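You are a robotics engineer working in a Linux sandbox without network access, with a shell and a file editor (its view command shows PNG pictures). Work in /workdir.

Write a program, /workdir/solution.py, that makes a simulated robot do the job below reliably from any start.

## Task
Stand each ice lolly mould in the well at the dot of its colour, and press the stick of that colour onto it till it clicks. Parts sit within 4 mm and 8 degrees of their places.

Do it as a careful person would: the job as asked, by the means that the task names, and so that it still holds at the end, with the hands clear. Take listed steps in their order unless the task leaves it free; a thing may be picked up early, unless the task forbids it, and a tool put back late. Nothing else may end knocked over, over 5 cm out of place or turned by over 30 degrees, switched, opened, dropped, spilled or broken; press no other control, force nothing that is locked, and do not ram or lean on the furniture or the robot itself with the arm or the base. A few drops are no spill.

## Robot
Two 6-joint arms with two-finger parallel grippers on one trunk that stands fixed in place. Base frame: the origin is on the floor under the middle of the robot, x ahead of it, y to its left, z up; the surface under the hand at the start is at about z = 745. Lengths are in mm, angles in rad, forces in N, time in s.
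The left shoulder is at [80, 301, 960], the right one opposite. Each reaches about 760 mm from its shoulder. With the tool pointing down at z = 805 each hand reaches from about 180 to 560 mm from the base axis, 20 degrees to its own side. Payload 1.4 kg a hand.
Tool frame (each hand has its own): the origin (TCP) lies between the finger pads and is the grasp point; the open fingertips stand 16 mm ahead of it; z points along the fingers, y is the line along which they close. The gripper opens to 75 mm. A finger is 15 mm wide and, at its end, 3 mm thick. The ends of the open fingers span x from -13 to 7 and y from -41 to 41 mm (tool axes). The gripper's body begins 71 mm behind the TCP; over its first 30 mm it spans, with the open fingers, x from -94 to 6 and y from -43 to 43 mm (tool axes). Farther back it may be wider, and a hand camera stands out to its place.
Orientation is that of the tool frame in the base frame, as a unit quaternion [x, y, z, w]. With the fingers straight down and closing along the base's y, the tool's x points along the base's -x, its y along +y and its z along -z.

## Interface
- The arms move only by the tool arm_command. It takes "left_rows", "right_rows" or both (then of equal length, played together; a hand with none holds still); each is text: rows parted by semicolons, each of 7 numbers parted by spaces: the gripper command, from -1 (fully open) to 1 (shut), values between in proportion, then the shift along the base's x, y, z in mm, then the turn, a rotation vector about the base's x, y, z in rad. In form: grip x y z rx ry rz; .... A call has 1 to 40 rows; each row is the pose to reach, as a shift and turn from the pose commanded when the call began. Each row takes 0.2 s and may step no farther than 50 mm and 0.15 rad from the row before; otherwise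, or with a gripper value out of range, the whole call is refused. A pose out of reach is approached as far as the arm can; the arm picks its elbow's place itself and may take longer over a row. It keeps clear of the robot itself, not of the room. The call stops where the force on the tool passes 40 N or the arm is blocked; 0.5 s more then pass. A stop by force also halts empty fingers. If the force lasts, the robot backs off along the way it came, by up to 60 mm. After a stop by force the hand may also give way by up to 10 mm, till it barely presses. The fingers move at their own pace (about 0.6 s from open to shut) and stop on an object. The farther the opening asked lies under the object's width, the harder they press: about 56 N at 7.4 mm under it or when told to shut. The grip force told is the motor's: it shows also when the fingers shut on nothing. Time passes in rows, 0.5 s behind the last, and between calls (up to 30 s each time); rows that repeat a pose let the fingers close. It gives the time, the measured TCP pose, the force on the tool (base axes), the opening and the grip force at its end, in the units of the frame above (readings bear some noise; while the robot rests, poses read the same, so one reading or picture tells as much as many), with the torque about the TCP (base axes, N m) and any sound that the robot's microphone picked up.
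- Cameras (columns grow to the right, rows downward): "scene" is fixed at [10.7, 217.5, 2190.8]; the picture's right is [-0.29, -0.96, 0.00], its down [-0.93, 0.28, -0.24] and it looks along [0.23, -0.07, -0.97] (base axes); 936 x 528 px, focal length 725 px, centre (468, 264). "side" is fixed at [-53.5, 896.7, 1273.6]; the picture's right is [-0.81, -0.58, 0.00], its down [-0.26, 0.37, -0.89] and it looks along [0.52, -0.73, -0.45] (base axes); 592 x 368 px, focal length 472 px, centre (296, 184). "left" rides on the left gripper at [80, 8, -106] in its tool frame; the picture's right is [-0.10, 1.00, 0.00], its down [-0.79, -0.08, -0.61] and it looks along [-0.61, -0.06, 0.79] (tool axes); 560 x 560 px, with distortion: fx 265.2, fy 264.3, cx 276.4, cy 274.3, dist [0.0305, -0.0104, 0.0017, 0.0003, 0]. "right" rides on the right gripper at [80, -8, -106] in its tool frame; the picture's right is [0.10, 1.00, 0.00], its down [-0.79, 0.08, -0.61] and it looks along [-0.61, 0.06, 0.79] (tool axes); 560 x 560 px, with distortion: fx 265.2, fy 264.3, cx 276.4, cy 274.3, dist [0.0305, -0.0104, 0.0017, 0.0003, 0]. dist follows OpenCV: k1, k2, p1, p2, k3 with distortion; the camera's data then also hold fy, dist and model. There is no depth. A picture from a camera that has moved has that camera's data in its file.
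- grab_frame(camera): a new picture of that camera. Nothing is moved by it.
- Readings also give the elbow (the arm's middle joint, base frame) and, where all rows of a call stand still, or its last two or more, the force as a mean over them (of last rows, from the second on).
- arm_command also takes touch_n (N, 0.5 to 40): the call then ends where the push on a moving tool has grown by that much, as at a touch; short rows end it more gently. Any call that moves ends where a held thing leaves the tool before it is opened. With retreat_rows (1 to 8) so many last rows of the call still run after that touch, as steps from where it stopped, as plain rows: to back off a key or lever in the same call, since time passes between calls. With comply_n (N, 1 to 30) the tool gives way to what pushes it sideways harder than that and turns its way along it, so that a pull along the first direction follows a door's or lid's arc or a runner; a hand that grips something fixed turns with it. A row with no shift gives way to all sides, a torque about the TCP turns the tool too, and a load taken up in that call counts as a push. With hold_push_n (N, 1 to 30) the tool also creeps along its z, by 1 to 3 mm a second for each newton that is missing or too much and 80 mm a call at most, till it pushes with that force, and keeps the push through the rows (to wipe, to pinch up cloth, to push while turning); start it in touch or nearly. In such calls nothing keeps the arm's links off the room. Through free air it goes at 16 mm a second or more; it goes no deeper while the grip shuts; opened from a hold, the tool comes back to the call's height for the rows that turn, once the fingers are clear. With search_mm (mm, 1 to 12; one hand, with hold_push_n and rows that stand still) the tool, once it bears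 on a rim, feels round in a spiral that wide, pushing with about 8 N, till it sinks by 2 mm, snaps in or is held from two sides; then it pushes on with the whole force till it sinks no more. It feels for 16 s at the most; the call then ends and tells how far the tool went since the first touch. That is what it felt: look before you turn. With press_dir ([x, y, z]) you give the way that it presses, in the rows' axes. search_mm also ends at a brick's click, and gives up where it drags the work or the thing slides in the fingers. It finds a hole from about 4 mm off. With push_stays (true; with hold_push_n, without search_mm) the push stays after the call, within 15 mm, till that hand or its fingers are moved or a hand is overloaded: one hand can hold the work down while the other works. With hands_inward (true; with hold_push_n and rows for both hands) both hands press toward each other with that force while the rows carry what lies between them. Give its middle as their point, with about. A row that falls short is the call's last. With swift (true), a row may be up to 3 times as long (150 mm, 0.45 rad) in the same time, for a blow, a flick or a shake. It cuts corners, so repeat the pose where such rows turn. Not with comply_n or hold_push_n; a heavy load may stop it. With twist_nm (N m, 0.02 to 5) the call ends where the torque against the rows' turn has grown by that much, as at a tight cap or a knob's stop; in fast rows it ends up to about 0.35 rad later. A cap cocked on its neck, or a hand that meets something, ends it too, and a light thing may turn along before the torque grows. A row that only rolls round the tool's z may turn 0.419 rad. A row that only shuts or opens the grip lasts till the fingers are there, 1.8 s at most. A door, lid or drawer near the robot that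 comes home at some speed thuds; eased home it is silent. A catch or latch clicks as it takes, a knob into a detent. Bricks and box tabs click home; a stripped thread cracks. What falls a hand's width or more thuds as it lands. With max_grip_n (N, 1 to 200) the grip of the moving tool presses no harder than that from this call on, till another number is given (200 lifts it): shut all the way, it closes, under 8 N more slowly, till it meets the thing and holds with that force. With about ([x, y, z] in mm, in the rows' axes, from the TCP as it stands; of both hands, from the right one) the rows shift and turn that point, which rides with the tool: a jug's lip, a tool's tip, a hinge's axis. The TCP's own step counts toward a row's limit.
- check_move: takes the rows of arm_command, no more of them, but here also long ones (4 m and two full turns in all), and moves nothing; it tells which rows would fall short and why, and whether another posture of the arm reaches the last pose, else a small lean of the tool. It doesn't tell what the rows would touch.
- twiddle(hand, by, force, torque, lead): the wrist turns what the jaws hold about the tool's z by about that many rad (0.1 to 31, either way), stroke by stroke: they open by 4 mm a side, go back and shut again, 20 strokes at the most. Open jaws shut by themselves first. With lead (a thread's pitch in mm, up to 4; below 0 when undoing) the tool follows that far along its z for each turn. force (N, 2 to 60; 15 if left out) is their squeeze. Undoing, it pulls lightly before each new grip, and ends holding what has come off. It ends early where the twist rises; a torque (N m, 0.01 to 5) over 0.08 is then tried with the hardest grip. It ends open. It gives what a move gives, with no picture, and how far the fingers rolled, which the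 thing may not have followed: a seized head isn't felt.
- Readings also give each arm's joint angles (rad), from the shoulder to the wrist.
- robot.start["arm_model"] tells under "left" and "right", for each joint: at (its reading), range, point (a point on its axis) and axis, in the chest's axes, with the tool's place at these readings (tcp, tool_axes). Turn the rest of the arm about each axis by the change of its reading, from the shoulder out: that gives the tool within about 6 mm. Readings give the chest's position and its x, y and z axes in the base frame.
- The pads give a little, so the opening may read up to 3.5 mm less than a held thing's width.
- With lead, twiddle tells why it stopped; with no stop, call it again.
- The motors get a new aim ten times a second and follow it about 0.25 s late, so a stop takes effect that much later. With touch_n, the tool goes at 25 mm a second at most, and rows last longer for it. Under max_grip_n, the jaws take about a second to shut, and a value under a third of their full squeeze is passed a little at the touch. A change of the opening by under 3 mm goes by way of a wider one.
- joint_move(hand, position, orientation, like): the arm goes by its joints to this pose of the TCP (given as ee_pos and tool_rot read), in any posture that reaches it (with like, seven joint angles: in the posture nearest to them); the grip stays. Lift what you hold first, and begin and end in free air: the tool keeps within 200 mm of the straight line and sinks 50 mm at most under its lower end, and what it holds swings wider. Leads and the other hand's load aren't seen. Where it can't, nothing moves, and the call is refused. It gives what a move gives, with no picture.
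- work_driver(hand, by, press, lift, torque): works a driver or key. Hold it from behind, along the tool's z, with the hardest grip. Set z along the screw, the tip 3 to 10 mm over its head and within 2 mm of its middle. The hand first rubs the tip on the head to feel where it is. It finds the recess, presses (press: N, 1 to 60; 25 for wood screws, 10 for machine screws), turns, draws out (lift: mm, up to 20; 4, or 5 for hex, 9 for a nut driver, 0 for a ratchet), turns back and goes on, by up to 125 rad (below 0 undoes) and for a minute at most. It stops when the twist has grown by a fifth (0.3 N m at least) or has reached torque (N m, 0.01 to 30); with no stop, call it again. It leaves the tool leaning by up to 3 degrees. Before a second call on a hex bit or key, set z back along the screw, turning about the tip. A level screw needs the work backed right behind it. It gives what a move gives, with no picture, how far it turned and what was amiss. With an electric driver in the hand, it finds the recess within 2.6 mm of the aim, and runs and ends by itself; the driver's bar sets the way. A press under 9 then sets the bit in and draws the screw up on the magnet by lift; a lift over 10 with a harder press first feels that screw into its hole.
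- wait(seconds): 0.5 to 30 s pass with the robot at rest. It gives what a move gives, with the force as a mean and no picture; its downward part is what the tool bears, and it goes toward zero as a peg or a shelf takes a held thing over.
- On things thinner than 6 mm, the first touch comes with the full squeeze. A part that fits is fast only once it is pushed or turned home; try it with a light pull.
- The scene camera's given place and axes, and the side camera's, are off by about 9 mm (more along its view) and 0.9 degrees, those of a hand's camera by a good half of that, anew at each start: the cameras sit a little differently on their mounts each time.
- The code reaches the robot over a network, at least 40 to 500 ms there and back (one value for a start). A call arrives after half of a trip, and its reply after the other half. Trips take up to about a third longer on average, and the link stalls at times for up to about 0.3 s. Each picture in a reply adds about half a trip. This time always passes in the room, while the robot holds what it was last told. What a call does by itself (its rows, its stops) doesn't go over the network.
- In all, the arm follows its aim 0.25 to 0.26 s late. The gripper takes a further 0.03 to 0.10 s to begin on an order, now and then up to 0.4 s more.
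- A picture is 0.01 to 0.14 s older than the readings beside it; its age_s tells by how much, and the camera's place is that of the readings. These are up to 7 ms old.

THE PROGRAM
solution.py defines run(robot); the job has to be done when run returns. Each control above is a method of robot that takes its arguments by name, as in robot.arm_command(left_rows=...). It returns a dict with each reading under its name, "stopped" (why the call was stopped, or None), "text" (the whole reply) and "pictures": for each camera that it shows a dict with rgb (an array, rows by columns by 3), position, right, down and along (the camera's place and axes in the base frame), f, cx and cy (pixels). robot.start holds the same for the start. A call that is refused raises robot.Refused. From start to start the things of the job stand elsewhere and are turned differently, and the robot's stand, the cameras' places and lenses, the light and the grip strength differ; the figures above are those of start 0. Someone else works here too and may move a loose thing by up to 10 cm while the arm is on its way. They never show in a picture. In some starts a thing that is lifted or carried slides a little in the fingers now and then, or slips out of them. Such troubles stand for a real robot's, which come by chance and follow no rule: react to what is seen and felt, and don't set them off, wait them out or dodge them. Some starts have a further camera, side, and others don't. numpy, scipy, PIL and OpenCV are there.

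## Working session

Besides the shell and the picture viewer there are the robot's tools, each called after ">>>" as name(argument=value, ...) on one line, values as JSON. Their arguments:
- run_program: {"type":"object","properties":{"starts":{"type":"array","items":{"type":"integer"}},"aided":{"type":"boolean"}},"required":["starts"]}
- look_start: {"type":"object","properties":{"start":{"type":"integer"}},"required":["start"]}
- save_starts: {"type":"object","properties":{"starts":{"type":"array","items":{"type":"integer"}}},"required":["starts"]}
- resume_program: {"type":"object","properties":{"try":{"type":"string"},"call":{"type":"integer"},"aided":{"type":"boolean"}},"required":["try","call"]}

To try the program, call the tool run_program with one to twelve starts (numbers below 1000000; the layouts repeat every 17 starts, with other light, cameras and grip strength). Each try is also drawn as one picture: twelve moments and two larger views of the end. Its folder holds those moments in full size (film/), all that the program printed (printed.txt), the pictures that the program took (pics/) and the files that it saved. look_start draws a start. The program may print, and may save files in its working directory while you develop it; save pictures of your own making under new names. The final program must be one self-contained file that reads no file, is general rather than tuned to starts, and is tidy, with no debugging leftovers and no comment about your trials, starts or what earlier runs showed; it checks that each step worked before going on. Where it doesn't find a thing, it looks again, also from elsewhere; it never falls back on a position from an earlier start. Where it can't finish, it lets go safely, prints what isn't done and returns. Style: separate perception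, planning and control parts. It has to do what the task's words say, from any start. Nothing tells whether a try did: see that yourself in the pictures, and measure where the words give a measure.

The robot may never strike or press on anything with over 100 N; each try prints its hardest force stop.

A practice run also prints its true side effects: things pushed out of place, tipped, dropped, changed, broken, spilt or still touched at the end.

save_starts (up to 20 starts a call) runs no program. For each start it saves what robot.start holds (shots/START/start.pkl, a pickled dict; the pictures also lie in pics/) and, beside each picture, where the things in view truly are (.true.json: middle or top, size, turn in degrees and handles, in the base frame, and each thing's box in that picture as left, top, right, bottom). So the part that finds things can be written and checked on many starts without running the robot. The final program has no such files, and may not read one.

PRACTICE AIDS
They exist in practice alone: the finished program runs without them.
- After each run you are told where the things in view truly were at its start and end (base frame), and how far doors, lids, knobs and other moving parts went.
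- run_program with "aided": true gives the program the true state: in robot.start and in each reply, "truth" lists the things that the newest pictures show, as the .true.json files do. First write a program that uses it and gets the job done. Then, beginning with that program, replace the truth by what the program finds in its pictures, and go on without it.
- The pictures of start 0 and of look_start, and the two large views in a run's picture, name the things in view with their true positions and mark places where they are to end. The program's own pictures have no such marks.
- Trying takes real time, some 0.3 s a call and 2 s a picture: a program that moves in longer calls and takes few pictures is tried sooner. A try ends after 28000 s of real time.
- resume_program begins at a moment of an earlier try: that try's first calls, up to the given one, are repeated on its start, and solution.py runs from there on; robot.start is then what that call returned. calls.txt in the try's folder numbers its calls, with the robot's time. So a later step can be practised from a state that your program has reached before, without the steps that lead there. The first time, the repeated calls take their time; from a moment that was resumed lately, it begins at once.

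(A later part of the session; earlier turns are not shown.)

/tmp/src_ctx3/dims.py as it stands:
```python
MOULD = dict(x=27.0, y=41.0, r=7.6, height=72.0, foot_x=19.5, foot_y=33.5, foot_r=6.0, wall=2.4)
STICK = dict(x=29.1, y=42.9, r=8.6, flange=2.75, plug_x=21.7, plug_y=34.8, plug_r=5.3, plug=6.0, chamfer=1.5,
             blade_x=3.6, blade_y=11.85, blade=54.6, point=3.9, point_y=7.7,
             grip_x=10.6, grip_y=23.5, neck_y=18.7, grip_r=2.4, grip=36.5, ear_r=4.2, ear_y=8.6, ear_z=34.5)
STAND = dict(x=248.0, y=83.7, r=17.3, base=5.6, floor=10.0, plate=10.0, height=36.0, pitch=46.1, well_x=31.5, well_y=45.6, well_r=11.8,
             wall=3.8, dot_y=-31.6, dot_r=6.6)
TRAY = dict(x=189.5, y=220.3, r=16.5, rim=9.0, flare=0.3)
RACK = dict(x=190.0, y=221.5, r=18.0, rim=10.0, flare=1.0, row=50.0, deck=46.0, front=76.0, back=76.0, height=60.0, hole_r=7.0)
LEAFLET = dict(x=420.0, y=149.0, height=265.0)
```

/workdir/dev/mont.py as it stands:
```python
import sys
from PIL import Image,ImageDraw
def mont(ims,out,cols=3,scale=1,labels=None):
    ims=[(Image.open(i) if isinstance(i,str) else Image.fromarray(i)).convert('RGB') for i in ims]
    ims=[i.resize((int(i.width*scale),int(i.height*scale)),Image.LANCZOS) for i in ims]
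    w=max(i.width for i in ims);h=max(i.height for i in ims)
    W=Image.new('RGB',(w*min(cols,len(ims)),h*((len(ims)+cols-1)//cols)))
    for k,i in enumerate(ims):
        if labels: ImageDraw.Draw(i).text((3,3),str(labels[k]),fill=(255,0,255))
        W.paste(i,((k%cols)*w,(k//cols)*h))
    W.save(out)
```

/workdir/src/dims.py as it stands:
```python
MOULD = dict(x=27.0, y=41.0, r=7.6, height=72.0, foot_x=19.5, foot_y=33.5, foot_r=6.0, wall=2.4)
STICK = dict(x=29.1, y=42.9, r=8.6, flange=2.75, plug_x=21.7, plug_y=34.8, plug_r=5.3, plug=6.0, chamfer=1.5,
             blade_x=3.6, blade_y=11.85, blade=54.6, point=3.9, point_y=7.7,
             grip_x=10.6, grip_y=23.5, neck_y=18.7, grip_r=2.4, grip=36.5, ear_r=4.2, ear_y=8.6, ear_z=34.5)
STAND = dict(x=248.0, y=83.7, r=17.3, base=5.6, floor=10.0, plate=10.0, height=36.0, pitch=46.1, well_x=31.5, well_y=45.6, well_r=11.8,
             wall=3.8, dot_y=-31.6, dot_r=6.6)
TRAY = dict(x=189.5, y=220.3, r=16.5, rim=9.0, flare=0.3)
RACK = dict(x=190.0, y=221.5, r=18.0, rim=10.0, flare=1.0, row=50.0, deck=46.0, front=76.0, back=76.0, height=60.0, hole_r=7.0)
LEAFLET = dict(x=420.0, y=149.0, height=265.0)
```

```bash
cd /workdir && ls dev; cat build.py; cat dev/w_job.py; cat dev/w_move.py; cat dev/tracer.py
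```

```text
__pycache__
ba.py
base0.py
bot1.py
calrec.pkl
dbg.py
ed.py
ends.py
fallback_023.py
fallback_025.py
final_027.py
jt.py
jumps.py
kin.py
logged.py
m1.txt
m2.txt
mkstates.py
mont.py
moves.py
only
parklag.py
rd.py
rel.py
rend.py
replay.py
resume
sol.py
state0.pkl
state1.pkl
state10.pkl
state11.pkl
state12.pkl
state13.pkl
state14.pkl
state15.pkl
state16.pkl
state2.pkl
state3.pkl
state4.pkl
state5.pkl
state6.pkl
state7.pkl
state8.pkl
state9.pkl
sync.py
t1.py
t10.py
t11.py
t12.py
t13.py
t14.py
t15.py
t16.py
t2.py
t20.py
t21.py
t22.py
t23.py
t24.py
t3.py
t30.py
t31.py
t4.py
t40.py
t41.py
t42.py
t43.py
t44.py
t45.py
t46.py
t47.py
t48.py
t49.py
t5.py
t50.py
t51.py
t52.py
t6.py
t60.py
t7.py
t8.py
t9.py
tracer.py
unused.py
variant
viz.py
w_e1.py
w_e2.py
w_e3.py
w_e4.py
w_fric.py
w_job.py
w_move.py
w_only.py
w_press.py
w_survey.py
import glob,sys
t='\n\n'.join(open(f).read() for f in sorted(glob.glob('/workdir/src/[a-z]_*.py'))).replace('#DIMS\n',open('/workdir/src/dims.py').read())
open('/workdir/dev/sol.py','w').write(t)
if len(sys.argv)>1:
    if sys.argv[1]!='final': t+='\n\n'+open('/workdir/dev/'+sys.argv[1]+'.py').read()
    open('/workdir/solution.py','w').write(t)
import sys
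sys.path.insert(0,'/workdir/dev')
import tracer
def run(robot):
    tracer.drive(globals(),robot)
import sys
sys.path.insert(0,'/workdir/dev')
import tracer
def run(robot):
    def prepare(job,tr):
        w=job.world;rng=np.random.default_rng(tracer.layout(tr.robot));n=Counter()
        job.skills.fixed_cameras=['scene']
        def corrupt(things):
            lead=things[0]
            for _ in range(400):
                a,r=rng.uniform(0,6.28),rng.uniform(35,100);c=lead.centre*(1,1,0)
                M=pose(p=c+(r*np.cos(a),r*np.sin(a),0))@turn(2,rng.uniform(-.35,.35))@pose(p=-c)
                skip=things+[p for p in w.parts if p.parent is not None]+([w.tray] if lead.kind=='mould' else [])
                if clearance([(t.shape,(M@t.pose)[None],0) for t in things],w.bodies(*skip)).min()>2 and (M@lead.pose)[0,3]<640:
                    for t in things: t.local=M@t.local
                    return tr.log(f'CORRUPT {[str(t) for t in things]} by {r*np.cos(a):.0f} {r*np.sin(a):.0f}')
            tr.log('no corruption possible',str(lead))
        ch=Job.choose
        def choose(j,parts):
            r=ch(j,parts);p=r[0];k=sum(q.home for q in w.parts)
            if r[1] and k in (0,3,5,8) and not n[k]:
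                n[k]=1
                if p in w.in_rack(): corrupt([w.rack]+w.in_rack())
                elif k==3 and w.touching(p,w.tray): corrupt([w.tray]+[q for q in w.parts if q.parent is None and w.touching(q,w.tray)])
                else: corrupt([p])
                r=ch(j,[p])
            return r
        Job.choose=choose
        co=Job.carry_on
        def carry_on(j,part,hand):
            k=sum(q.home for q in w.parts)
            if k in (1,6) and not n[k]:
                n[k]=1;corrupt([w.stand])
            return co(j,part,hand)
        Job.carry_on=carry_on
    tracer.drive(globals(),robot,prepare)
"""dev tracing: checkpoints, overlays, truth"""
import sys,pickle,time,os,glob,io
import numpy as np,cv2
from logged import Logged
np.set_printoptions(precision=1,suppress=True,linewidth=200)
class Tracer:
    def __init__(s,G,robot,n0=0):
        s.G=G;s.robot=Logged(robot);s.robot.n=n0;s.f=open('trace.txt','w');s.t0=time.time();s.k=0;s.truth={};s.sk=None
    def log(s,*a):
        r=s.sk.arms.reply if s.sk else {}
        print(f"[{s.robot.n} t{r.get('time_s',0):.0f} r{time.time()-s.t0:.0f}]",*a,file=s.f,flush=True)
    def shared(s):
        G=s.G;d={('shape',k):v for k,v in G['SHAPES'].items()};d['robot']=s.robot
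        for k,v in G.items():
            for kk,x in ([(None,v)] if not isinstance(v,dict) or k.startswith('__') else v.items()):
                for k3,y in ([(None,x)] if not isinstance(x,dict) else x.items()):
                    if isinstance(y,G['Shape']): d[('shp',k,kk,k3)]=y
        d.update({('cls',k):v for k,v in G.items() if isinstance(v,type) and getattr(v,'__module__','')==G['__name__']})
        return d
    def save(s,obj,tag=''):
        s.pickle(obj,f'ck{s.robot.n}.pkl')
        s.log('checkpoint',tag)
    def load(s,path):
        d=s.shared()
        class U(pickle.Unpickler):
            def persistent_load(p,k): return d[k]
        return U(open(path,'rb')).load()
    def overlay(s,view,w,seen,focus):
        G=s.G;im=(255*(view.rgb/255.)**.8).astype(np.uint8);z=1.5;im=cv2.resize(im,None,fx=z,fy=z,interpolation=cv2.INTER_CUBIC)
        for t in w.fixtures+w.parts:
            if not t.found: continue
            col={True:(255,255,255),False:(255,0,255),None:(0,255,255)}[seen.get(t)]
            for p in G['Edges'](view,t.shape,t.pose,t.colour,w.bodies(t)).pixels:
                if np.abs(p).max()<5000: cv2.circle(im,tuple(((p+.5)*z*8-4).astype(int)),6,col,-1,cv2.LINE_AA,3)
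        cv2.putText(im,f'{s.robot.n} {view.camera} '+' '.join(f'{t}:{seen.get(t)}' for t in focus),(5,20),0,.6,(0,255,0),2)
        os.makedirs('ov',exist_ok=True);cv2.imwrite(f'ov/{s.robot.n:04d}.jpg',im[...,::-1],[1,88])
    def dump(s,w,view,focus):
        os.makedirs('st',exist_ok=True);v=object.__new__(type(view));v.__dict__={k:x for k,x in view.__dict__.items() if k not in('smooth','hsv','wood','masked')};v.maps={}
        s.pickle((w,v,focus),f'st/{s.robot.n}.pkl')
    def pickle(s,obj,path):
        ids={id(v):k for k,v in s.shared().items()}
        class P(pickle.Pickler):
            def persistent_id(p,o): return ids.get(id(o))
        with open(path,'wb') as f: P(f).dump(obj)
    def install(s):
        G=s.G;W=G['World'];A=G['Arms'];S=G['Skills']
        ob=W.observe
        def observe(w,view,focus=()):
            s.dump(w,view,focus)
            before={t:(t.pose,t.local) for t in focus};cam=w.cameras[view.camera].pose
            seen=ob(w,view,focus);cam2=w.cameras[view.camera].pose;out=[]
            for t in focus:
                mm,a=G['apart'](G['inv'](cam)@before[t][0],G['inv'](cam2)@t.pose);out.append(f'{t}:{seen.get(t)} {mm:.1f}mm {np.degrees(a):.1f}d')
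            if len(focus)==2 and focus[1].parent in w.tools.values():
                T={t['name'].replace(' lolly',''):t for t in s.robot.truth.values()};a,b=T.get(str(focus[0]).replace('stand','white stand')),T.get(str(focus[1]))
                c=lambda t:G['carry'](t.pose,np.array([[0,0,{'stick':-9.,'mould':36,'stand':18}[t.kind]]]))[0]
                if a and b: out.append('relerr %s'%(c(focus[1])-c(focus[0])-np.subtract(b['centre'],a['centre'])))
            s.log('  look',view.camera,'; '.join(out),'| lost:',[str(t) for t,v in seen.items() if v is False]);s.overlay(view,w,seen,focus);return seen
        W.observe=observe
        ti=A.take_in
        def take_in(a,r):
            ti(a,r)
            if r.get('stopped') or r.get('heard'): s.log('  !!',r.get('stopped'),r.get('heard'))
        A.take_in=take_in
        se=A.settle
        def settle(a,h,T,tol,*x,**k):
            e0=G['apart'](a.world.tools[h].pose,T)[0];n=s.robot.n;e=se(a,h,T,tol,*x,**k);s.log(f'  settle {e0:.1f}->{e:.1f} in {s.robot.n-n}');return e
        A.settle=settle
    def true(s,cam='scene'):
        r=s.robot.grab_frame(camera=cam)
        for t in r.get('truth') or []: s.truth[t['name']]=t
        return s.truth

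def drive(G,robot,prepare=None):
    """runs the job with tracing; /workdir/dev/resume (path of a checkpoint, one per line, popped) resumes"""
    import traceback,json
    ck=None
    if robot.start.get('time_s',1)>0:
        L=open('/workdir/dev/resume').read().split();open('/workdir/dev/resume','w').write(' '.join(L[1:]))
        run,n=L[0].split(':');ck=(glob.glob(f'/workdir/runs/{run}*')[0]+f'/ck{n}.pkl',int(n))
    tr=Tracer(G,robot,ck[1] if ck else 0);tr.install();J=G['Job'];S=G['Skills'];P=G['Planner']
    job=tr.load(ck[0]) if ck else J(tr.robot);tr.sk=job.skills;w=job.world
    if ck: tr.log('resumed',ck)
    elif prepare: prepare(job,tr)
    def true(part):
        for t in tr.robot.truth.values():
            if part.colour and part.colour in t['name'] and part.kind in t['name']: return f"true {t['centre']} tilt {t['tilt']}"
        return ''
    def d(g):
        q=g['genes'];return 'h%d ah%.0f mis%.0f/%.0f sp%.0f c%.1f'%(g['hold'],q[7],np.degrees(q[8]),np.degrees(q[9]),g['opening']-g['width'],g['cost'])
    def wrap(C,name,before=None,after=None):
        f=getattr(C,name)
        def g(o,*a,**k):
            if before: tr.log(before(*a,**k))
            r=f(o,*a,**k)
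            if after and after(r,*a,**k): tr.log(after(r,*a,**k))
            return r
        setattr(C,name,g)
    def cen(p): return G['carry'](p.pose,np.array([[0,0,-9. if p.kind=='stick' else 36]]))[0].round(0)
    def tilt(T): return np.degrees(np.arccos(np.clip(T[2,2],-1,1)))
    wrap(S,'pick',lambda p,pl:f'PICK {p} {pl.hand} {d(pl.grasp)} total {pl.cost:.1f} least {pl.least} tooltilt {180-tilt(p.pose@pl.grasp["pose"]):.0f} at {cen(p)} tilt {tilt(p.pose):.0f} {true(p)}')
    wrap(P,'adjust',None,lambda g,p,pl:'  adjusted '+(d(g) if g is not None else 'None'))
    wrap(S,'take',None,lambda r,p,h,g:f'  took gap {w.tools[h].gap} of {g["width"]} F {job.skills.arms.force(h)}')
    wrap(S,'hand_over',lambda p,h,m:f'HANDOVER {p} from {h} {d(m.grasp)} cost {m.cost:.1f}')
    wrap(S,'lay',lambda p,h,m:f'LAY {p} at {m.place[:3,3]}')
    wrap(S,'seat',lambda p,h,way:f'SEAT {p} {h} tooltilt {np.degrees(np.arccos(-np.linalg.inv(p.local)[2,2])):.0f}')
    wrap(P,'vantage',None,lambda r,*a:'  vantage '+(str(r[0])+str((G['forward'](*r)@G['MOUNTS'][r[0]])[:3,3]) if r else 'None'))
    wrap(S,'check',None,lambda r,p,h:f'  HOME {p} {np.array(w.off_seat(p))*(1,1,57)} {true(p)}')
    wrap(S,'search',lambda p:f'SEARCH {p}',lambda r,p:f'  found {p} {p.sure} at {cen(p)} tilt {tilt(p.pose):.0f} {true(p)}')
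    wrap(S,'recheck',lambda p:f'RECHECK {p}',lambda r,p:f'  rechecked {p} {p.home}')
    wrap(S,'set_down',lambda p,h:f'SETDOWN {p}')
    wrap(G['World'],'find_fixture',None,lambda r,v,t:f'  FIXTURE {t} {t.sure} {t.centre}')
    wrap(P,'lift',None,lambda r,*a:f'  lift {r and round(r[1],1)}' if a[-1]==10 else None)
    wrap(S,'shift_rack',lambda m:f'SHIFT RACK {m.hand} c{m.cost:.1f} from {w.rack.pose[:2,3]} to {m.way[-1][:2,3]} turn {np.degrees(G["apart"](m.way[-1],w.rack.pose)[1]):.0f} load {[str(p) for p in w.in_rack()]}',lambda r,m:f'  shifted {w.rack.pose[:3,3]}')
    wrap(P,'easing',lambda p:f'EASING {p}',lambda r,p:f'  easing {bool(r)}')
    wrap(S,'rake',lambda f,p,h,way:f'RAKE {f} at {cen(f)} {true(f)} with {p} {h} room {job.planner.reach(h,way)[1]*100}',lambda r,f,p,h,way:f'  raked {true(f)}')
    wrap(P,'fetch_rake',lambda f,r:f'FETCH RAKE for {f}',lambda r,*a:f'  rake {r and str(r[0])}')
    wrap(S,'lies_flat',None,lambda r,f:f'  lies_flat {f} {r}')
    wrap(S,'examine',lambda p,h:f'EXAMINE {p}',lambda r,p,h:f'  examined {p.sure}')
    wrap(G['World'],'find_held',None,lambda r,v,p,h:f'  find_held {p.sure}')
    wrap(S,'survey',None,lambda r:'SURVEY '+' '.join(f'{p.colour[0]}{p.kind[0]}{int(p.sure)}' for p in w.parts)+str([str(f) for f in w.fixtures if not f.sure]))
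    wrap(G['Arms'],'push',None,lambda r,h,T,f,**k:f'   push {-f[2]:.0f} F {job.skills.arms.force(h)} off {np.array(w.off_seat(w.held(h)[0]))*(1,1,57) if w.held(h) else 0}')
    gl=S.glide
    def glide(o,h,*p,**k):
        gl(o,h,*p,**k)
        for q in w.held(h):
            if w.off_seat(q)[0]<8: tr.log(f'   glide F {job.skills.arms.force(h)} off {np.array(w.off_seat(q))*(1,1,57)}')
    S.glide=glide
    st=J.step
    def step(j):
        tr.pickle(j,f'ck{tr.robot.n}.pkl');r=j.skills.arms.reply
        tr.log('-- step')
        if os.path.exists('/workdir/dev/stop') or os.path.exists('stop') or r.get('time_s',0)>2200: return False
        try: return st(j)
        except G['Trouble'] as e: tr.log('TROUBLE',e);raise
        except robot.Refused as e: tr.log('REFUSED',e);raise
    J.step=step
    try: job.run()
    except Exception: tr.log(traceback.format_exc());raise
    import resource;tr.log('END cpu',round(time.process_time()),'rss',resource.getrusage(0).ru_maxrss//1024,[str(p) for p in w.parts if not p.home])

def layout(robot):
    T={t['name']:t for t in robot.start['truth']};best=[]
    for k in range(17):
        S=pickle.load(open(f'/workdir/dev/state{k}.pkl','rb'))
        best.append(sum(np.linalg.norm(S[n.replace(' lolly','')][:2,3]-t['centre'][:2]) for n,t in T.items() if 'lolly m' in n or 'lolly sti' in n))
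    return int(np.argmin(best))
def only(job,tr):
    cs=eval(open('/workdir/dev/only').read()).get(layout(tr.robot),'roygb')
    for p in job.world.parts:
        if p.colour[0] not in cs: job.tries[p]=job.PATIENCE
```

```bash
cd /workdir && ls runs/029_start53/pics | tail -60 | tr '\n' ' '; tail -5 runs/029_start53/calls.txt; cat dev/rend.py; cat dev/viz.py; cat tr.sh ov.py
```

```text
452_right.json 452_right.png 457_right.json 457_right.png 460_right.json 460_right.png 463_right.json 463_right.png 466_right.json 466_right.png 472_right.json 472_right.png 476_right.json 476_right.png 479_left.json 479_left.png 480_scene.json 480_scene.png 482_left.json 482_left.png 490_scene.json 490_scene.png 491_side.json 491_side.png 494_right.json 494_right.png 496_scene.json 496_scene.png 497_side.json 497_side.png 499_left.json 499_left.png 501_right.json 501_right.png 504_scene.json 504_scene.png 505_side.json 505_side.png 507_right.json 507_right.png 509_right.json 509_right.png 511_right.json 511_right.png 513_scene.json 513_scene.png 514_side.json 514_side.png 516_right.json 516_right.png 519_left.json 519_left.png 521_left.json 521_left.png 524_scene.json 524_scene.png 525_side.json 525_side.png 527_left.json 527_left.png 474 1157.3 s grab_frame
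475 1157.8 s grab_frame
476 1164.4 s arm_command
477 1164.6 s grab_frame
478 1171.6 s arm_command
from viz import *
COL={'red':(220,30,30),'orange':(255,130,0),'yellow':(240,220,0),'green':(40,170,40),'blue':(40,100,255),None:(200,200,200)}
def render(items,C,scale=1.5,size=(400,400)):
    """items (shape,T,rgb); C camera pose (x right,y down,z along), orthographic zbuffer"""
    W,H=size;zb=np.full((H,W),1e9,np.float32);im=np.full((H,W,3),(120,95,60),np.uint8)
    for sh,T,col in items:
        M=inv(C)@T
        for b in sh.blocks:
            for tri in b.triangles:
                P=carry(M,tri);n=np.cross(P[1]-P[0],P[2]-P[0])
                if abs(n[2])<1e-6: continue
                q=P[:,:2]*scale+(W/2,H/2);lo=np.maximum(q.min(0).astype(int),0);hi=np.minimum(q.max(0).astype(int)+2,(W,H))
                if (hi<=lo).any(): continue
                m=np.zeros((hi[1]-lo[1],hi[0]-lo[0]),np.uint8);cv2.fillConvexPoly(m,((q-lo)*16).astype(np.int32),1,8,4)
                X,Y=np.meshgrid((np.arange(lo[0],hi[0])-W/2)/scale,(np.arange(lo[1],hi[1])-H/2)/scale)
                Z=np.clip(P[0,2]-(n[0]*(X-P[0,0])+n[1]*(Y-P[0,1]))/n[2],P[:,2].min(),P[:,2].max())
                sub=zb[lo[1]:hi[1],lo[0]:hi[0]];k=(m>0)&(Z<sub);sub[k]=Z[k]
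                n=unit(n)*np.sign(-n[2]);im[lo[1]:hi[1],lo[0]:hi[0]][k]=np.array(col)*(0.55+0.45*max(0,n@unit(np.array([-.3,-.4,-.85]))))
    return im
def cam(at,yaw=0,tilt=0): return tool_pose(at,rad(yaw),rad(tilt))@turn(2,-np.pi/2)
def scene(w,deck=True):
    it=[]
    for t in w.fixtures+w.parts:
        if not t.found: continue
        if t.kind=='rack' and not deck:
            class S: blocks=[b for b in t.shape.blocks if b.centre[2]<55]
            it.append((S,t.pose,(170,170,190)))
        else: it.append((t.shape,t.pose,COL[t.colour] if t.kind!='tray' else (0,150,140)))
    return it
def grip(h,T,gap): return [(s,U,(70,70,70)) for s,U,_ in gripper_bodies(h,T,gap)]
import sys,pickle,time
sys.path.insert(0,'/workdir/dev')
from sol import *
from mont import mont
np.set_printoptions(precision=2,suppress=True,linewidth=170)
def true_pose(t):
    n=t['name'];T=pose(p=t['centre'])@turn(2,rad(t['yaw']))
    if 'stick' in n: return T@shift(z=9)
    if 'leaflet' in n: return T@shift(0,-t['size'][1]/2,-t['size'][2]/2)
    return T@shift(z=-t['size'][2]/2)
def shape_of(n):
    for k,s in(('mould',MOULD_SHAPE),('stick',STICK_SHAPE),('stand',STAND_SHAPE),('teal',TRAY_SHAPE),('grey',RACK_SHAPE),('leaflet',LEAFLET_SHAPE)):
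        if k in n: return s
def truth(s):
    import glob,json
    T={}
    for k in (s%17,s%17+17):
      for f in glob.glob(f'/workdir/shots/{k}/pics/*.true.json'):
        for t in json.load(open(f))['things']: T[t['name']]=t
    return T
def draw(view,items,z=2,crop=None,gamma=.75):
    im=cv2.resize((255*(view.rgb/255.)**gamma).astype(np.uint8),None,fx=z,fy=z,interpolation=cv2.INTER_CUBIC)
    for it in items:
        if isinstance(it,Fit):
            for e in it.edges:
                if e.view is not view: continue
                w=e.equations(it.pose,2.5)[2]
                for p,k in zip(view.project(carry(it.pose,e.points))[0],w): cv2.circle(im,tuple(((p+.5)*z*8-4).astype(int)),8,(0,255,255) if k>.4 else(255,0,255),-1,cv2.LINE_AA,3)
        else:
            sh,T=it[:2]
            if len(sh.points): P=Edges(view,sh,T,'red',it[2] if len(it)>2 and isinstance(it[2],list) else []).pixels
            else:
                P,dd=view.project(carry(T,np.vstack([points_along(a,b,5) for bl in sh.blocks for a,b,_,_ in bl.edges])));P=P[dd>20]
            for p in P:
                if np.abs(p).max()<5000: cv2.circle(im,tuple(((p+.5)*z*8-4).astype(int)),8,(255,255,255) if len(it)<4 else it[3],-1,cv2.LINE_AA,3)
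    if crop is not None:
        c,r=crop;c=((np.array(c)+.5)*z).astype(int);r=int(r*z);im=cv2.copyMakeBorder(im,r,r,r,r,0);c=np.clip(c,0,[im.shape[1]-2*r,im.shape[0]-2*r]);im=im[c[1]:c[1]+2*r,c[0]:c[0]+2*r]
    return im
def read_pose(last,h): return pose(Rotation.from_quat(last[h+'_tool_rot']).as_matrix(),last[h+'_ee_pos'])
#!/bin/bash
# tr.sh RUN [from-call] : condensed trace
for d in /workdir/runs/$1*; do echo "== $d"; awk -v n=${2:-0} '{c=substr($1,2)+0; if(c>=n || $1 !~ /^\[/) print}' $d/trace.txt | grep -v -e '-- step' | grep -E "${3:-.}" | sed 's/| lost: \[\]//' | cut -c1-${4:-190}; done
import sys,glob
sys.path.insert(0,'/workdir/dev')
from mont import mont
from PIL import Image
import numpy as np
d=glob.glob(f'/workdir/runs/{sys.argv[1]}*')[0];a=sys.argv[2:];crop=True
if a and a[0]=='full': crop=False;a=a[1:]
ims=[]
for n in a:
    im=np.array(Image.open(f'{d}/ov/{int(n):04d}.jpg'))
    if crop and im.shape[0]==840: top=im[:28,:560].copy();im=im[130:690,140:700].copy();im[:28]=top
    ims.append(im)
mont(ims,'/workdir/v/a.png',3 if crop else 2)
```

View /workdir/runs/029_start53/film.png

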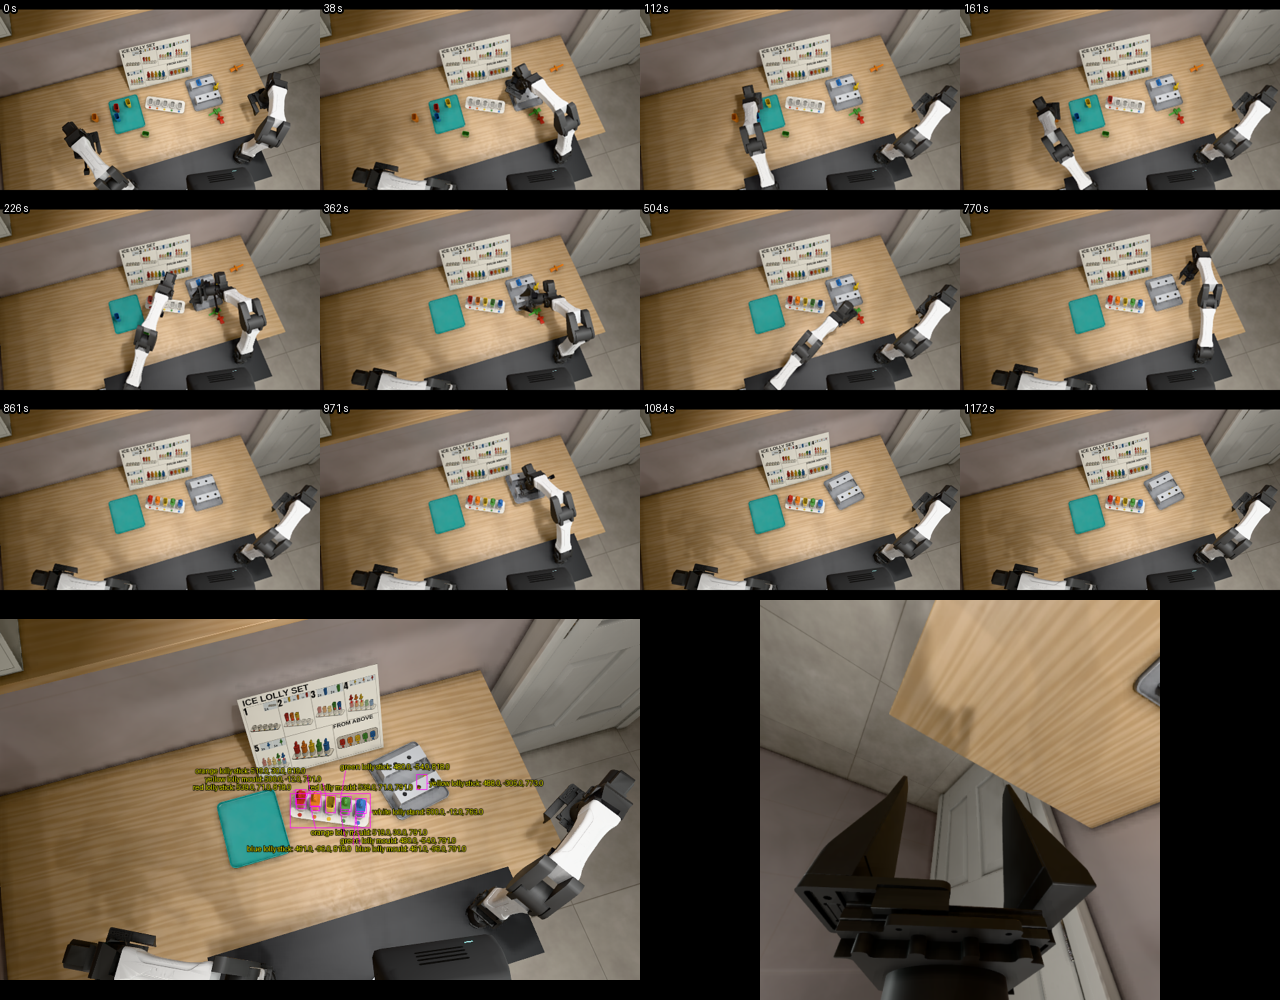

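```bash
cd /workdir && rm -f dev/stop && python3 build.py w_job
```

```text
(no output)
```

>>> run_program(starts=[53], aided=true)

```text
start 53: the program ran to its end; ended at 1018 s after 471 calls; force stops 0; side effects: none; picture: runs/030_start53/film.png
truly, at the start (base frame, mm): white lolly stand middle [500.0, -12.0, 763.0], turned -115.0 degrees; red lolly mould middle [551.0, 282.0, 785.0], turned 80.0 degrees; orange lolly mould middle [529.0, 422.0, 781.0], turned 79.0 degrees; yellow lolly mould middle [561.0, 206.0, 785.0], turned -88.0 degrees; green lolly mould middle [344.0, 154.0, 781.0], turned -27.0 degrees; blue lolly mould middle [492.0, 291.0, 785.0], turned 93.0 degrees; red lolly stick middle [326.0, -312.0, 757.0], turned 180.0 degrees; orange lolly stick middle [610.0, -542.0, 762.0], turned 96.0 degrees; yellow lolly stick middle [505.0, -345.0, 771.0], turned -138.0 degrees; green lolly stick middle [363.0, -292.0, 762.0], turned 104.0 degrees; blue lolly stick middle [561.0, -250.0, 802.0], turned -90.0 degrees; grey tray middle [511.0, -275.0, 775.0], turned -90.0 degrees; teal tray middle [511.0, 235.0, 751.0], turned -90.0 degrees
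truly, at the end (base frame, mm): white lolly stand middle [500.0, -12.0, 763.0], turned -115.0 degrees; red lolly mould middle [539.0, 71.0, 791.0], turned 66.0 degrees; orange lolly mould middle [519.0, 29.0, 791.0], turned 65.0 degrees; yellow lolly mould middle [500.0, -12.0, 791.0], turned -114.0 degrees; green lolly mould middle [481.0, -54.0, 791.0], turned -115.0 degrees; blue lolly mould middle [461.0, -96.0, 791.0], turned 65.0 degrees; red lolly stick middle [539.0, 71.0, 818.0], turned -114.0 degrees; orange lolly stick middle [519.0, 29.0, 818.0], turned 65.0 degrees; yellow lolly stick middle [500.0, -12.0, 819.0], turned 66.0 degrees; green lolly stick middle [481.0, -54.0, 818.0], turned -116.0 degrees; blue lolly stick middle [462.0, -96.0, 819.0], turned -115.0 degrees
Trouble: the fingers don't get round the orange stick
Trouble: the fingers don't get round the orange stick
Trouble: the fingers don't get round the orange stick
Trouble: the fingers don't get round the orange stick
Trouble: the fingers don't get round the orange stick
All five moulds stand in their wells, with their sticks clicked on.
```

```bash
cd /workdir; ./tr.sh 030 0 'PICK|TROUBLE|HOME|SEARCH|found|RAKE|SHIFT|EASING|END|HANDOVER' 220
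```

```text
== /workdir/runs/030_start53
[22 t52 r81] SEARCH red stick
[28 t88 r118]   found red stick True at [ 319. -318.  758.] tilt 77 true [326.0, -312.0, 757.0] tilt 76
[28 t88 r124] PICK red mould left h0 ah5 mis0/-0 sp18 c0.8 total 0.8 least 1.5 tooltilt 23 at [553. 278. 784.] tilt 2 true [551.0, 282.0, 785.0] tilt 0
[55 t140 r203]   HOME red mould [0.6 0.1 1. ] true [538.0, 71.0, 791.0] tilt 0
[55 t140 r206] PICK orange mould left h0 ah6 mis1/0 sp18 c1.1 total 1.1 least 1.5 tooltilt 24 at [531. 418. 781.] tilt 0 true [529.0, 422.0, 781.0] tilt 0
[79 t188 r282]   HOME orange mould [0.8 0.1 0.4] true [519.0, 30.0, 791.0] tilt 0
[79 t188 r286] PICK yellow mould left h0 ah4 mis0/0 sp16 c0.9 total 0.9 least 1.5 tooltilt 25 at [561. 202. 784.] tilt 0 true [561.0, 206.0, 785.0] tilt 0
[105 t235 r351]   HOME yellow mould [0.3 0.2 1.3] true [500.0, -13.0, 791.0] tilt 0
[105 t235 r356] PICK green mould right h0 ah7 mis1/-0 sp17 c1.2 total 1.2 least 1.5 tooltilt 20 at [342. 152. 781.] tilt 1 true [344.0, 154.0, 781.0] tilt 0
[133 t292 r422]   HOME green mould [0.5 0.3 1.1] true [480.0, -54.0, 791.0] tilt 0
[133 t292 r426] PICK blue mould left h0 ah8 mis1/-1 sp19 c1.5 total 1.5 least 1.5 tooltilt 30 at [493. 287. 784.] tilt 0 true [492.0, 291.0, 785.0] tilt 0
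[160 t345 r493]   HOME blue mould [0.9 0.2 0.3] true [461.0, -96.0, 791.0] tilt 0
[160 t345 r501] PICK orange stick right h5 ah1 mis-7/-1 sp19 c7.3 total 7.3 least 1.5 tooltilt 45 at [ 600. -550.  762.] tilt 106 true [610.0, -542.0, 762.0] tilt 106
[178 t384 r547] HANDOVER orange stick from right h4 ah7 mis0/0 sp20 c3.5 cost 15.1
[186 t406 r576] TROUBLE the fingers don't get round the orange stick
[186 t406 r576] HANDOVER orange stick from right h4 ah7 mis0/0 sp20 c3.0 cost 14.5
[193 t423 r607] TROUBLE the fingers don't get round the orange stick
[193 t423 r607] HANDOVER orange stick from right h4 ah7 mis0/0 sp20 c3.2 cost 14.7
[200 t441 r634] TROUBLE the fingers don't get round the orange stick
[200 t441 r634] HANDOVER orange stick from right h4 ah7 mis0/0 sp20 c3.2 cost 14.7
[207 t458 r659] TROUBLE the fingers don't get round the orange stick
[207 t458 r659] HANDOVER orange stick from right h4 ah7 mis0/0 sp20 c3.4 cost 14.8
[214 t476 r689] TROUBLE the fingers don't get round the orange stick
[221 t494 r723] PICK green stick left h5 ah3 mis0/-0 sp16 c6.6 total 6.6 least 1.5 tooltilt 42 at [ 355. -298.  763.] tilt 103 true [363.0, -292.0, 762.0] tilt 103
[236 t530 r763] HANDOVER green stick from left h0 ah7 mis0/0 sp20 c1.5 cost 5.3
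[270 t596 r884]   HOME green stick [0.2 0.1 0.4] true [480.0, -54.0, 818.0] tilt 0
[270 t596 r886] PICK red stick right h5 ah4 mis-0/0 sp15 c6.5 total 6.5 least 1.5 tooltilt 4 at [ 310. -320.  763.] tilt 103 true [318.0, -312.0, 762.0] tilt 106
[283 t624 r921] HANDOVER red stick from right h0 ah6 mis0/-0 sp20 c1.7 cost 5.3
[319 t691 r1040]   HOME red stick [0.1 0.4 0.3] true [539.0, 71.0, 818.0] tilt 0
[319 t691 r1046] PICK blue stick right h0 ah5 mis-0/1 sp16 c0.9 total 0.9 least 1.5 tooltilt 14 at [ 555. -258.  802.] tilt 0 true [561.0, -250.0, 802.0] tilt 0
[350 t753 r1140]   HOME blue stick [0.1 0.3 0.6] true [462.0, -96.0, 819.0] tilt 0
[350 t753 r1144] PICK orange stick right h5 ah3 mis-3/-1 sp14 c6.7 total 6.7 least 1.5 tooltilt 3 at [331.  -3. 762.] tilt 106 true [334.0, 1.0, 762.0] tilt 106
[364 t782 r1177] HANDOVER orange stick from right h0 ah6 mis0/-0 sp20 c1.7 cost 5.4
[400 t850 r1315]   HOME orange stick [0.1 0.2 0.4] true [519.0, 29.0, 818.0] tilt 0
[400 t850 r1317] EASING yellow stick
[400 t850 r1318] PICK yellow stick right h0 ah7 mis-7/4 sp14 c11.5 total 11.8 least 1.5 tooltilt 9 at [ 497. -354.  771.] tilt 94 true [505.0, -345.0, 771.0] tilt 94
[412 t884 r1362] HANDOVER yellow stick from right h4 ah4 mis0/-0 sp20 c0.5 cost 10.7
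[424 t913 r1406] HANDOVER yellow stick from left h0 ah4 mis-0/0 sp20 c3.0 cost 6.6
[462 t987 r1551]   HOME yellow stick [0.1 0.1 0.3] true [500.0, -12.0, 819.0] tilt 1
[471 t1018 r1580] END cpu 141 rss 497 []
```

View /workdir/runs/030_start53/film.png

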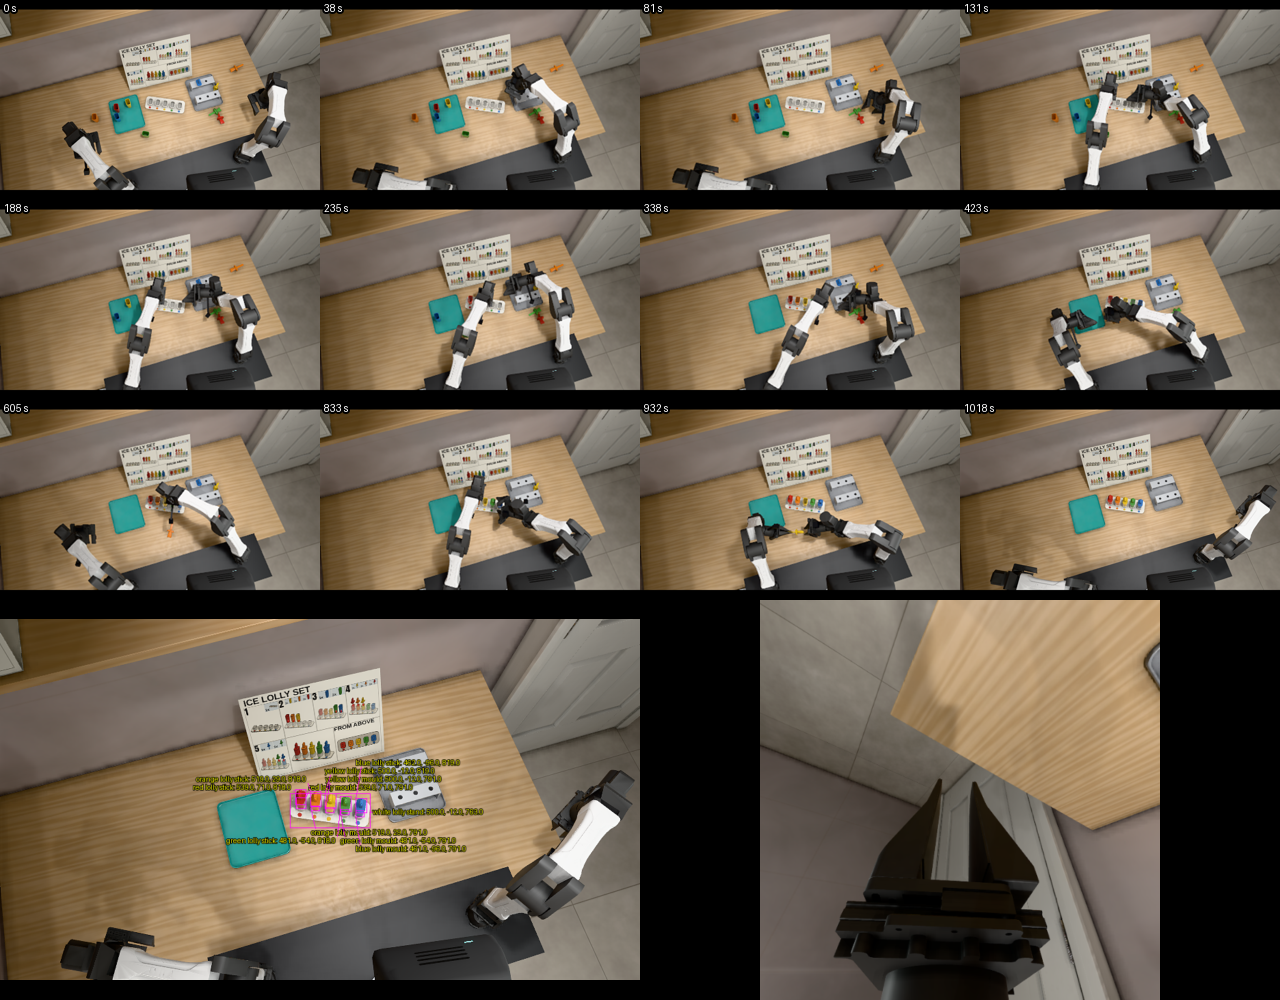

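```bash
cd /workdir && ./tr.sh 030 160 . 220 | head -70; cat src/h_control.py; cat dev/rd.py
```

```text
== /workdir/runs/030_start53
[160 t345 r493]   look right stand:True 0.2mm 0.0d; blue mould:True 0.5mm 0.2d 
[160 t345 r493]   HOME blue mould [0.9 0.2 0.3] true [461.0, -96.0, 791.0] tilt 0
[160 t345 r501] PICK orange stick right h5 ah1 mis-7/-1 sp19 c7.3 total 7.3 least 1.5 tooltilt 45 at [ 600. -550.  762.] tilt 106 true [610.0, -542.0, 762.0] tilt 106
[164 t369 r522]   look right orange stick:True 0.9mm 0.3d 
[164 t369 r523]   adjusted h5 ah1 mis-7/-1 sp19 c1.6
[166 t371 r526]   look right orange stick:True 1.0mm 0.6d 
[169 t376 r529]   settle 5.4->3.2 in 3
[171 t377 r532]   look right orange stick:True 1.1mm 0.1d 
[172 t379 r534]   settle 4.0->2.8 in 1
[173 t380 r535]   took gap 10.8 of 11.9 F [ 0.1 -0.4 -0.1]
[174 t380 r537]   look right orange stick:None 1.8mm 2.9d 
[175 t380 r539]   find_held False
[175 t380 r539]   lift 0.0
[177 t384 r545]   look right orange stick:True 3.5mm 4.2d 
[177 t384 r545] EXAMINE orange stick
[178 t384 r546]   find_held True
[178 t384 r546]   examined True
[178 t384 r547] HANDOVER orange stick from right h4 ah7 mis0/0 sp20 c3.5 cost 15.1
[182 t398 r565]   look left orange stick:True 2.5mm 0.6d 
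[184 t400 r570]   look left orange stick:True 1.0mm 0.4d 
[186 t406 r576] TROUBLE the fingers don't get round the orange stick
[186 t406 r576] HANDOVER orange stick from right h4 ah7 mis0/0 sp20 c3.0 cost 14.5
[189 t416 r595]   look left orange stick:True 0.4mm 0.4d 
[191 t418 r600]   look left orange stick:True 0.3mm 0.1d 
[193 t423 r607] TROUBLE the fingers don't get round the orange stick
[193 t423 r607] HANDOVER orange stick from right h4 ah7 mis0/0 sp20 c3.2 cost 14.7
[196 t433 r624]   look left orange stick:True 0.5mm 0.3d 
[198 t436 r628]   look left orange stick:True 0.4mm 0.1d 
[200 t441 r634] TROUBLE the fingers don't get round the orange stick
[200 t441 r634] HANDOVER orange stick from right h4 ah7 mis0/0 sp20 c3.2 cost 14.7
[203 t451 r648]   look left orange stick:True 0.3mm 0.2d 
[205 t453 r652]   look left orange stick:True 0.5mm 0.1d 
[207 t458 r659] TROUBLE the fingers don't get round the orange stick
[207 t458 r659] HANDOVER orange stick from right h4 ah7 mis0/0 sp20 c3.4 cost 14.8
[210 t469 r676]   look left orange stick:True 0.3mm 0.2d 
[212 t471 r682]   look left orange stick:True 0.4mm 0.1d 
[214 t476 r689] TROUBLE the fingers don't get round the orange stick
[214 t476 r689] LAY orange stick at [323.4   3.8 760.7]
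[217 t488 r706]   look right orange stick:True 1.5mm 0.2d 
[221 t494 r714]   look right orange stick:True 1.5mm 0.9d 
[221 t494 r723] PICK green stick left h5 ah3 mis0/-0 sp16 c6.6 total 6.6 least 1.5 tooltilt 42 at [ 355. -298.  763.] tilt 103 true [363.0, -292.0, 762.0] tilt 103
[226 t518 r743]   look left green stick:True 4.6mm 0.4d 
[226 t518 r743]   adjusted h5 ah3 mis0/-0 sp16 c1.2
[228 t520 r747]   look left green stick:True 2.9mm 0.3d 
[230 t523 r750]   settle 6.3->1.8 in 2
[232 t525 r753]   look left green stick:True 2.1mm 0.3d 
[232 t525 r753]   settle 1.3->1.3 in 0
[233 t527 r755]   took gap 10.9 of 11.9 F [-0.7  1.7  0.9]
[234 t527 r757]   look left green stick:True 1.1mm 0.8d 
[234 t527 r757]   lift 0.0
[236 t530 r762]   look left green stick:True 0.5mm 0.5d 
[236 t530 r763] HANDOVER green stick from left h0 ah7 mis0/0 sp20 c1.5 cost 5.3
[239 t541 r781]   look right green stick:True 0.7mm 1.2d 
[241 t543 r786]   look right green stick:True 0.6mm 0.5d 
[242 t546 r789]   settle 1.7->1.7 in 0
[243 t547 r790]   took gap 10.9 of 10.6 F [-0.2 -0.7  0.6]
[248 t557 r807]   look right green stick:True 0.3mm 0.6d 
[248 t557 r807] SEAT green stick right tooltilt 26
[249 t563 r816]   vantage left[524.7 211.  926.3]
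[252 t572 r832]   look right green mould:True 1.2mm 0.2d; green stick:True 0.1mm 0.4d; relerr [ 1.1  0.6 -0.3] 
[253 t572 r835]   look left green mould:True 1.9mm 0.2d; green stick:True 1.8mm 0.5d; relerr [0.6 0.8 0.3] 
[254 t576 r839]    glide F [0.5 0.7 0.4] off [ 2.9 36.4  0.3]
[255 t576 r841]   look right green mould:True 1.0mm 0.1d; green stick:True 0.8mm 0.4d; relerr [-0.2  0.5 -0.8] 
[256 t576 r843]   look left green mould:True 0.2mm 0.1d; green stick:True 0.2mm 0.2d; relerr [-0.1  0.3 -0.7] 
[259 t581 r851]   settle 5.5->2.4 in 3
[260 t582 r855]    push -0 F [0.9 0.4 4. ] off [ 2.3 25.   0.3]
[261 t584 r858]    push 2 F [0.2 0.7 5.6] off [ 1.8 23.1  0.6]
[262 t586 r862]    push 5 F [ 0.2 -0.9  7.6] off [ 1.1 16.4  0.9]
[263 t588 r865]    push 6 F [-0.7 -0.5  8.2] off [ 0.9 10.   0.9]
# ======================================================================================
# Control: moving arms whose joints are soft and stick
# ======================================================================================


class Arms:
    """Plays paths of true joint angles, leading each joint by what its friction holds it back."""

    FRICTION = np.array([4.0, 11.0, 7.5, 6.5, 6.5, 6.0]) / 1000
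    SCATTER = np.array([1.8, 3.0, 3.0, 2.5, 2.5, 2.5]) / 1000
    BACKLASH = np.array([2.7, 0.8, 0.0, 0.0, 0.0, 0.8]) / 1000
    STIFFNESS = np.array([80.0, 80.0, 80.0, 10.0, 10.0, 10.0]) * 1000

    def __init__(self, robot, world):
        self.robot, self.world = robot, world
        self.command = {h: self.read_joints(robot.start, h) for h in HANDS}
        self.side = {h: np.zeros(6) for h in HANDS}
        self.opening = {h: OPEN for h in HANDS}
        self.snaps, self.adrift = 0, set()
        self.take_in(robot.start)

    @staticmethod
    def read_joints(reply, hand):
        return inverse(hand, pose(Rotation.from_quat(reply[f"{hand}_tool_rot"]).as_matrix(), reply[f"{hand}_ee_pos"]))[0]

    def take_in(self, reply):
        self.reply = reply
        self.snaps += "snap" in str(reply.get("heard"))
        for hand, tool in self.world.tools.items():
            reading = self.read_joints(reply, hand)
            lag = (self.command[hand] - reading) / self.FRICTION
            self.side[hand] = np.where(np.abs(lag) > 0.3, np.sign(lag), self.side[hand])
            tool.read(reading - self.BACKLASH * self.side[hand], reply[f"{hand}_finger_gap"])

    def force(self, hand):
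        return np.array(self.reply[f"{hand}_ft_force"])

    def look(self, camera):
        return self.world.view(camera, self.robot.grab_frame(camera=camera)["pictures"][camera])

    def play(self, hand, commands, **options):
        """Sends commanded joint angles as rows, in as many calls as it takes; False if it was stopped."""
        grip, before = 1 - 2 * self.opening[hand] / OPEN, np.vstack([self.command[hand], commands[:-1]])
        mm, angle = apart(forward(hand, before), forward(hand, commands))
        commands = np.vstack([np.linspace(a, b, n + 2)[1:] for a, b, n in zip(before, commands, np.maximum(mm / 44, angle / 0.13).astype(int))])
        while len(commands):
            start, poses = forward(hand, self.command[hand]), forward(hand, commands[:40])
            turns = Rotation.from_matrix(poses[:, :3, :3] @ start[:3, :3].T).as_rotvec()
            count = max(1, np.argmax(np.append(np.linalg.norm(turns, axis=1) > 2.0, True)))
            rows = np.c_[np.full(count, grip), poses[:count, :3, 3] - start[:3, 3], turns[:count]]
            reply = self.robot.arm_command(**{f"{hand}_rows": ";".join(" ".join(f"{v:.5f}" for v in row) for row in rows)}, **options)
            short = "out of reach" in reply["text"]
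            self.command[hand] = commands[count - 1]
            for halted in HANDS if reply["stopped"] else [hand] * short:
                self.command[halted] = self.read_joints(reply, halted)
                self.adrift.add(halted)
            self.take_in(reply)
            if reply["stopped"] or short:
                return False
            commands = commands[count:]
        return True

    def anchor(self, hand):
        """After a move that was stopped or fell short, makes sure of the pose that the rows count from. Needs free air."""
        if hand in self.adrift:
            self.adrift.remove(hand)
            T = forward(hand, self.command[hand])
            self.take_in(self.robot.joint_move(hand=hand, position=T[:3, 3].tolist(), orientation=Rotation.from_matrix(T[:3, :3]).as_quat().tolist(),
                                               like=self.reply[f"{hand}_joint angles"]))

    def follow(self, hand, path, speed, **options):
        """Goes along true joint angles, from the present ones on, at about that many mm a second."""
        tool = self.world.tools[hand]
        path = np.vstack([tool.joints, path])
        fine = np.vstack([np.linspace(a, b, 8, endpoint=False) for a, b in zip(path, path[1:])] + [path[-1]])
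        poses = forward(hand, fine)
        mm, angle = apart(poses[:-1], poses[1:])
        clock = np.cumsum(np.append(0, np.maximum(mm / min(0.2 * speed, 34), angle / min(0.001 * speed, 0.095)) + 1e-6))
        ticks = np.cumsum([0] + [1] * int(np.ceil(clock[-1])) + [0.4])
        steps = np.stack([np.interp(ticks / ticks[-1] * clock[-1], clock, joint) for joint in fine.T], 1)
        moving = np.ptp(steps, axis=0) > 0.002
        lead = np.sign(np.diff(steps, axis=0)) * (self.FRICTION + self.BACKLASH)
        commands = np.where(moving, steps[1:] + lead, tool.joints) - tool.offsets
        return self.play(hand, np.vstack([commands, commands[-1]]), **options)

    def glide(self, hand, poses, speed, **options):
        """Goes in straight lines through true tool poses."""
        return self.follow(hand, inverse(hand, lines_through(self.world.tools[hand].pose, poses, 6))[0], speed, **options)

    def settle(self, hand, T, tolerance, point=np.eye(4), height_weight=1.0, tries=5):
        """Nudges the tool till a frame that rides on it is where the true tool pose T would put it.

        A joint that starts to move lands a little off, so only those move that are worth it.
        A nearly straight arm follows small commands poorly, so it is nudged more timidly.
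        """
        tool = self.world.tools[hand]
        straight = ramp(tool.joints[2], -0.45, -0.8)
        subsets = np.array(list(itertools.product((0, 1), repeat=6)))
        for attempt in range(tries + 1):
            here = tool.pose @ point
            weights = np.diag([1, 1, height_weight, 35, 35, 35]) @ adjoint(pose(here[:3, :3]))
            error = weights @ to_vector(inv(here) @ T @ point)
            if np.linalg.norm(error) < tolerance + 1.7 * straight + 0.25 * attempt or attempt == tries:
                break
            J = (weights @ adjoint(inv(point)) @ tool_jacobian(hand, tool.joints)) * subsets[:, None]
            turns = np.linalg.solve(J.transpose(0, 2, 1) @ J + 30 * np.eye(6), (error @ J)[..., None])
            expected = ((error - (J @ turns)[..., 0]) ** 2).sum(1) + ((J * self.SCATTER) ** 2).sum((1, 2))
            turn_by = np.clip(turns[expected[1:].argmin() + 1, :, 0], -0.04, 0.04)
            way = np.sign(turn_by)
            lead = way * (self.FRICTION + self.BACKLASH) * np.where(way == self.side[hand], 1, 0.85 - 0.7 * straight)
            lead = np.where(way * (self.command[hand] - tool.reading) > np.abs(lead), self.command[hand] - tool.reading, lead)
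            if not self.play(hand, np.linspace(self.command[hand], tool.reading + turn_by + lead, 4)[1:]):
                break
        return np.linalg.norm(error)

    def push(self, hand, T, force, rows=5):
        """Commands the true tool pose T, and beyond it by as much as the joints give under that force."""
        joints = inverse(hand, T)[0]
        give = tool_jacobian(hand, joints)[:3].T @ (T[:3, :3].T @ force) / self.STIFFNESS
        return self.play(hand, np.linspace(self.command[hand], joints - self.world.tools[hand].offsets + give, rows + 1)[1:])

    def relax(self, hand):
        """Takes the push off whatever the tool touches."""
        return self.play(hand, np.linspace(self.command[hand], self.world.tools[hand].reading, 5)[1:])

    def set_opening(self, hand, opening):
        self.opening[hand] = opening
        return self.play(hand, np.array([self.command[hand]]))
import sys
sys.path.insert(0,'/workdir/dev')
from logged import records
run,a,b=sys.argv[1],int(sys.argv[2]),int(sys.argv[3])
for n,(name,k,r) in enumerate(records(run)):
    if a<=n<=b and name=='arm_command':
        h='left' if 'left_rows' in k else 'right';rows=k[h+'_rows'].split(';')
        print(n,h,len(rows),'last',' '.join('%.2f'%float(x) for x in rows[-1].split()),'| pos',r[h+'_ee_pos'],'F',r[h+'_ft_force'],'T',r[h+'_torque'],'gap',r[h+'_finger_gap'],r.get('stopped'),r.get('heard') or '')
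    if n>b: break
```

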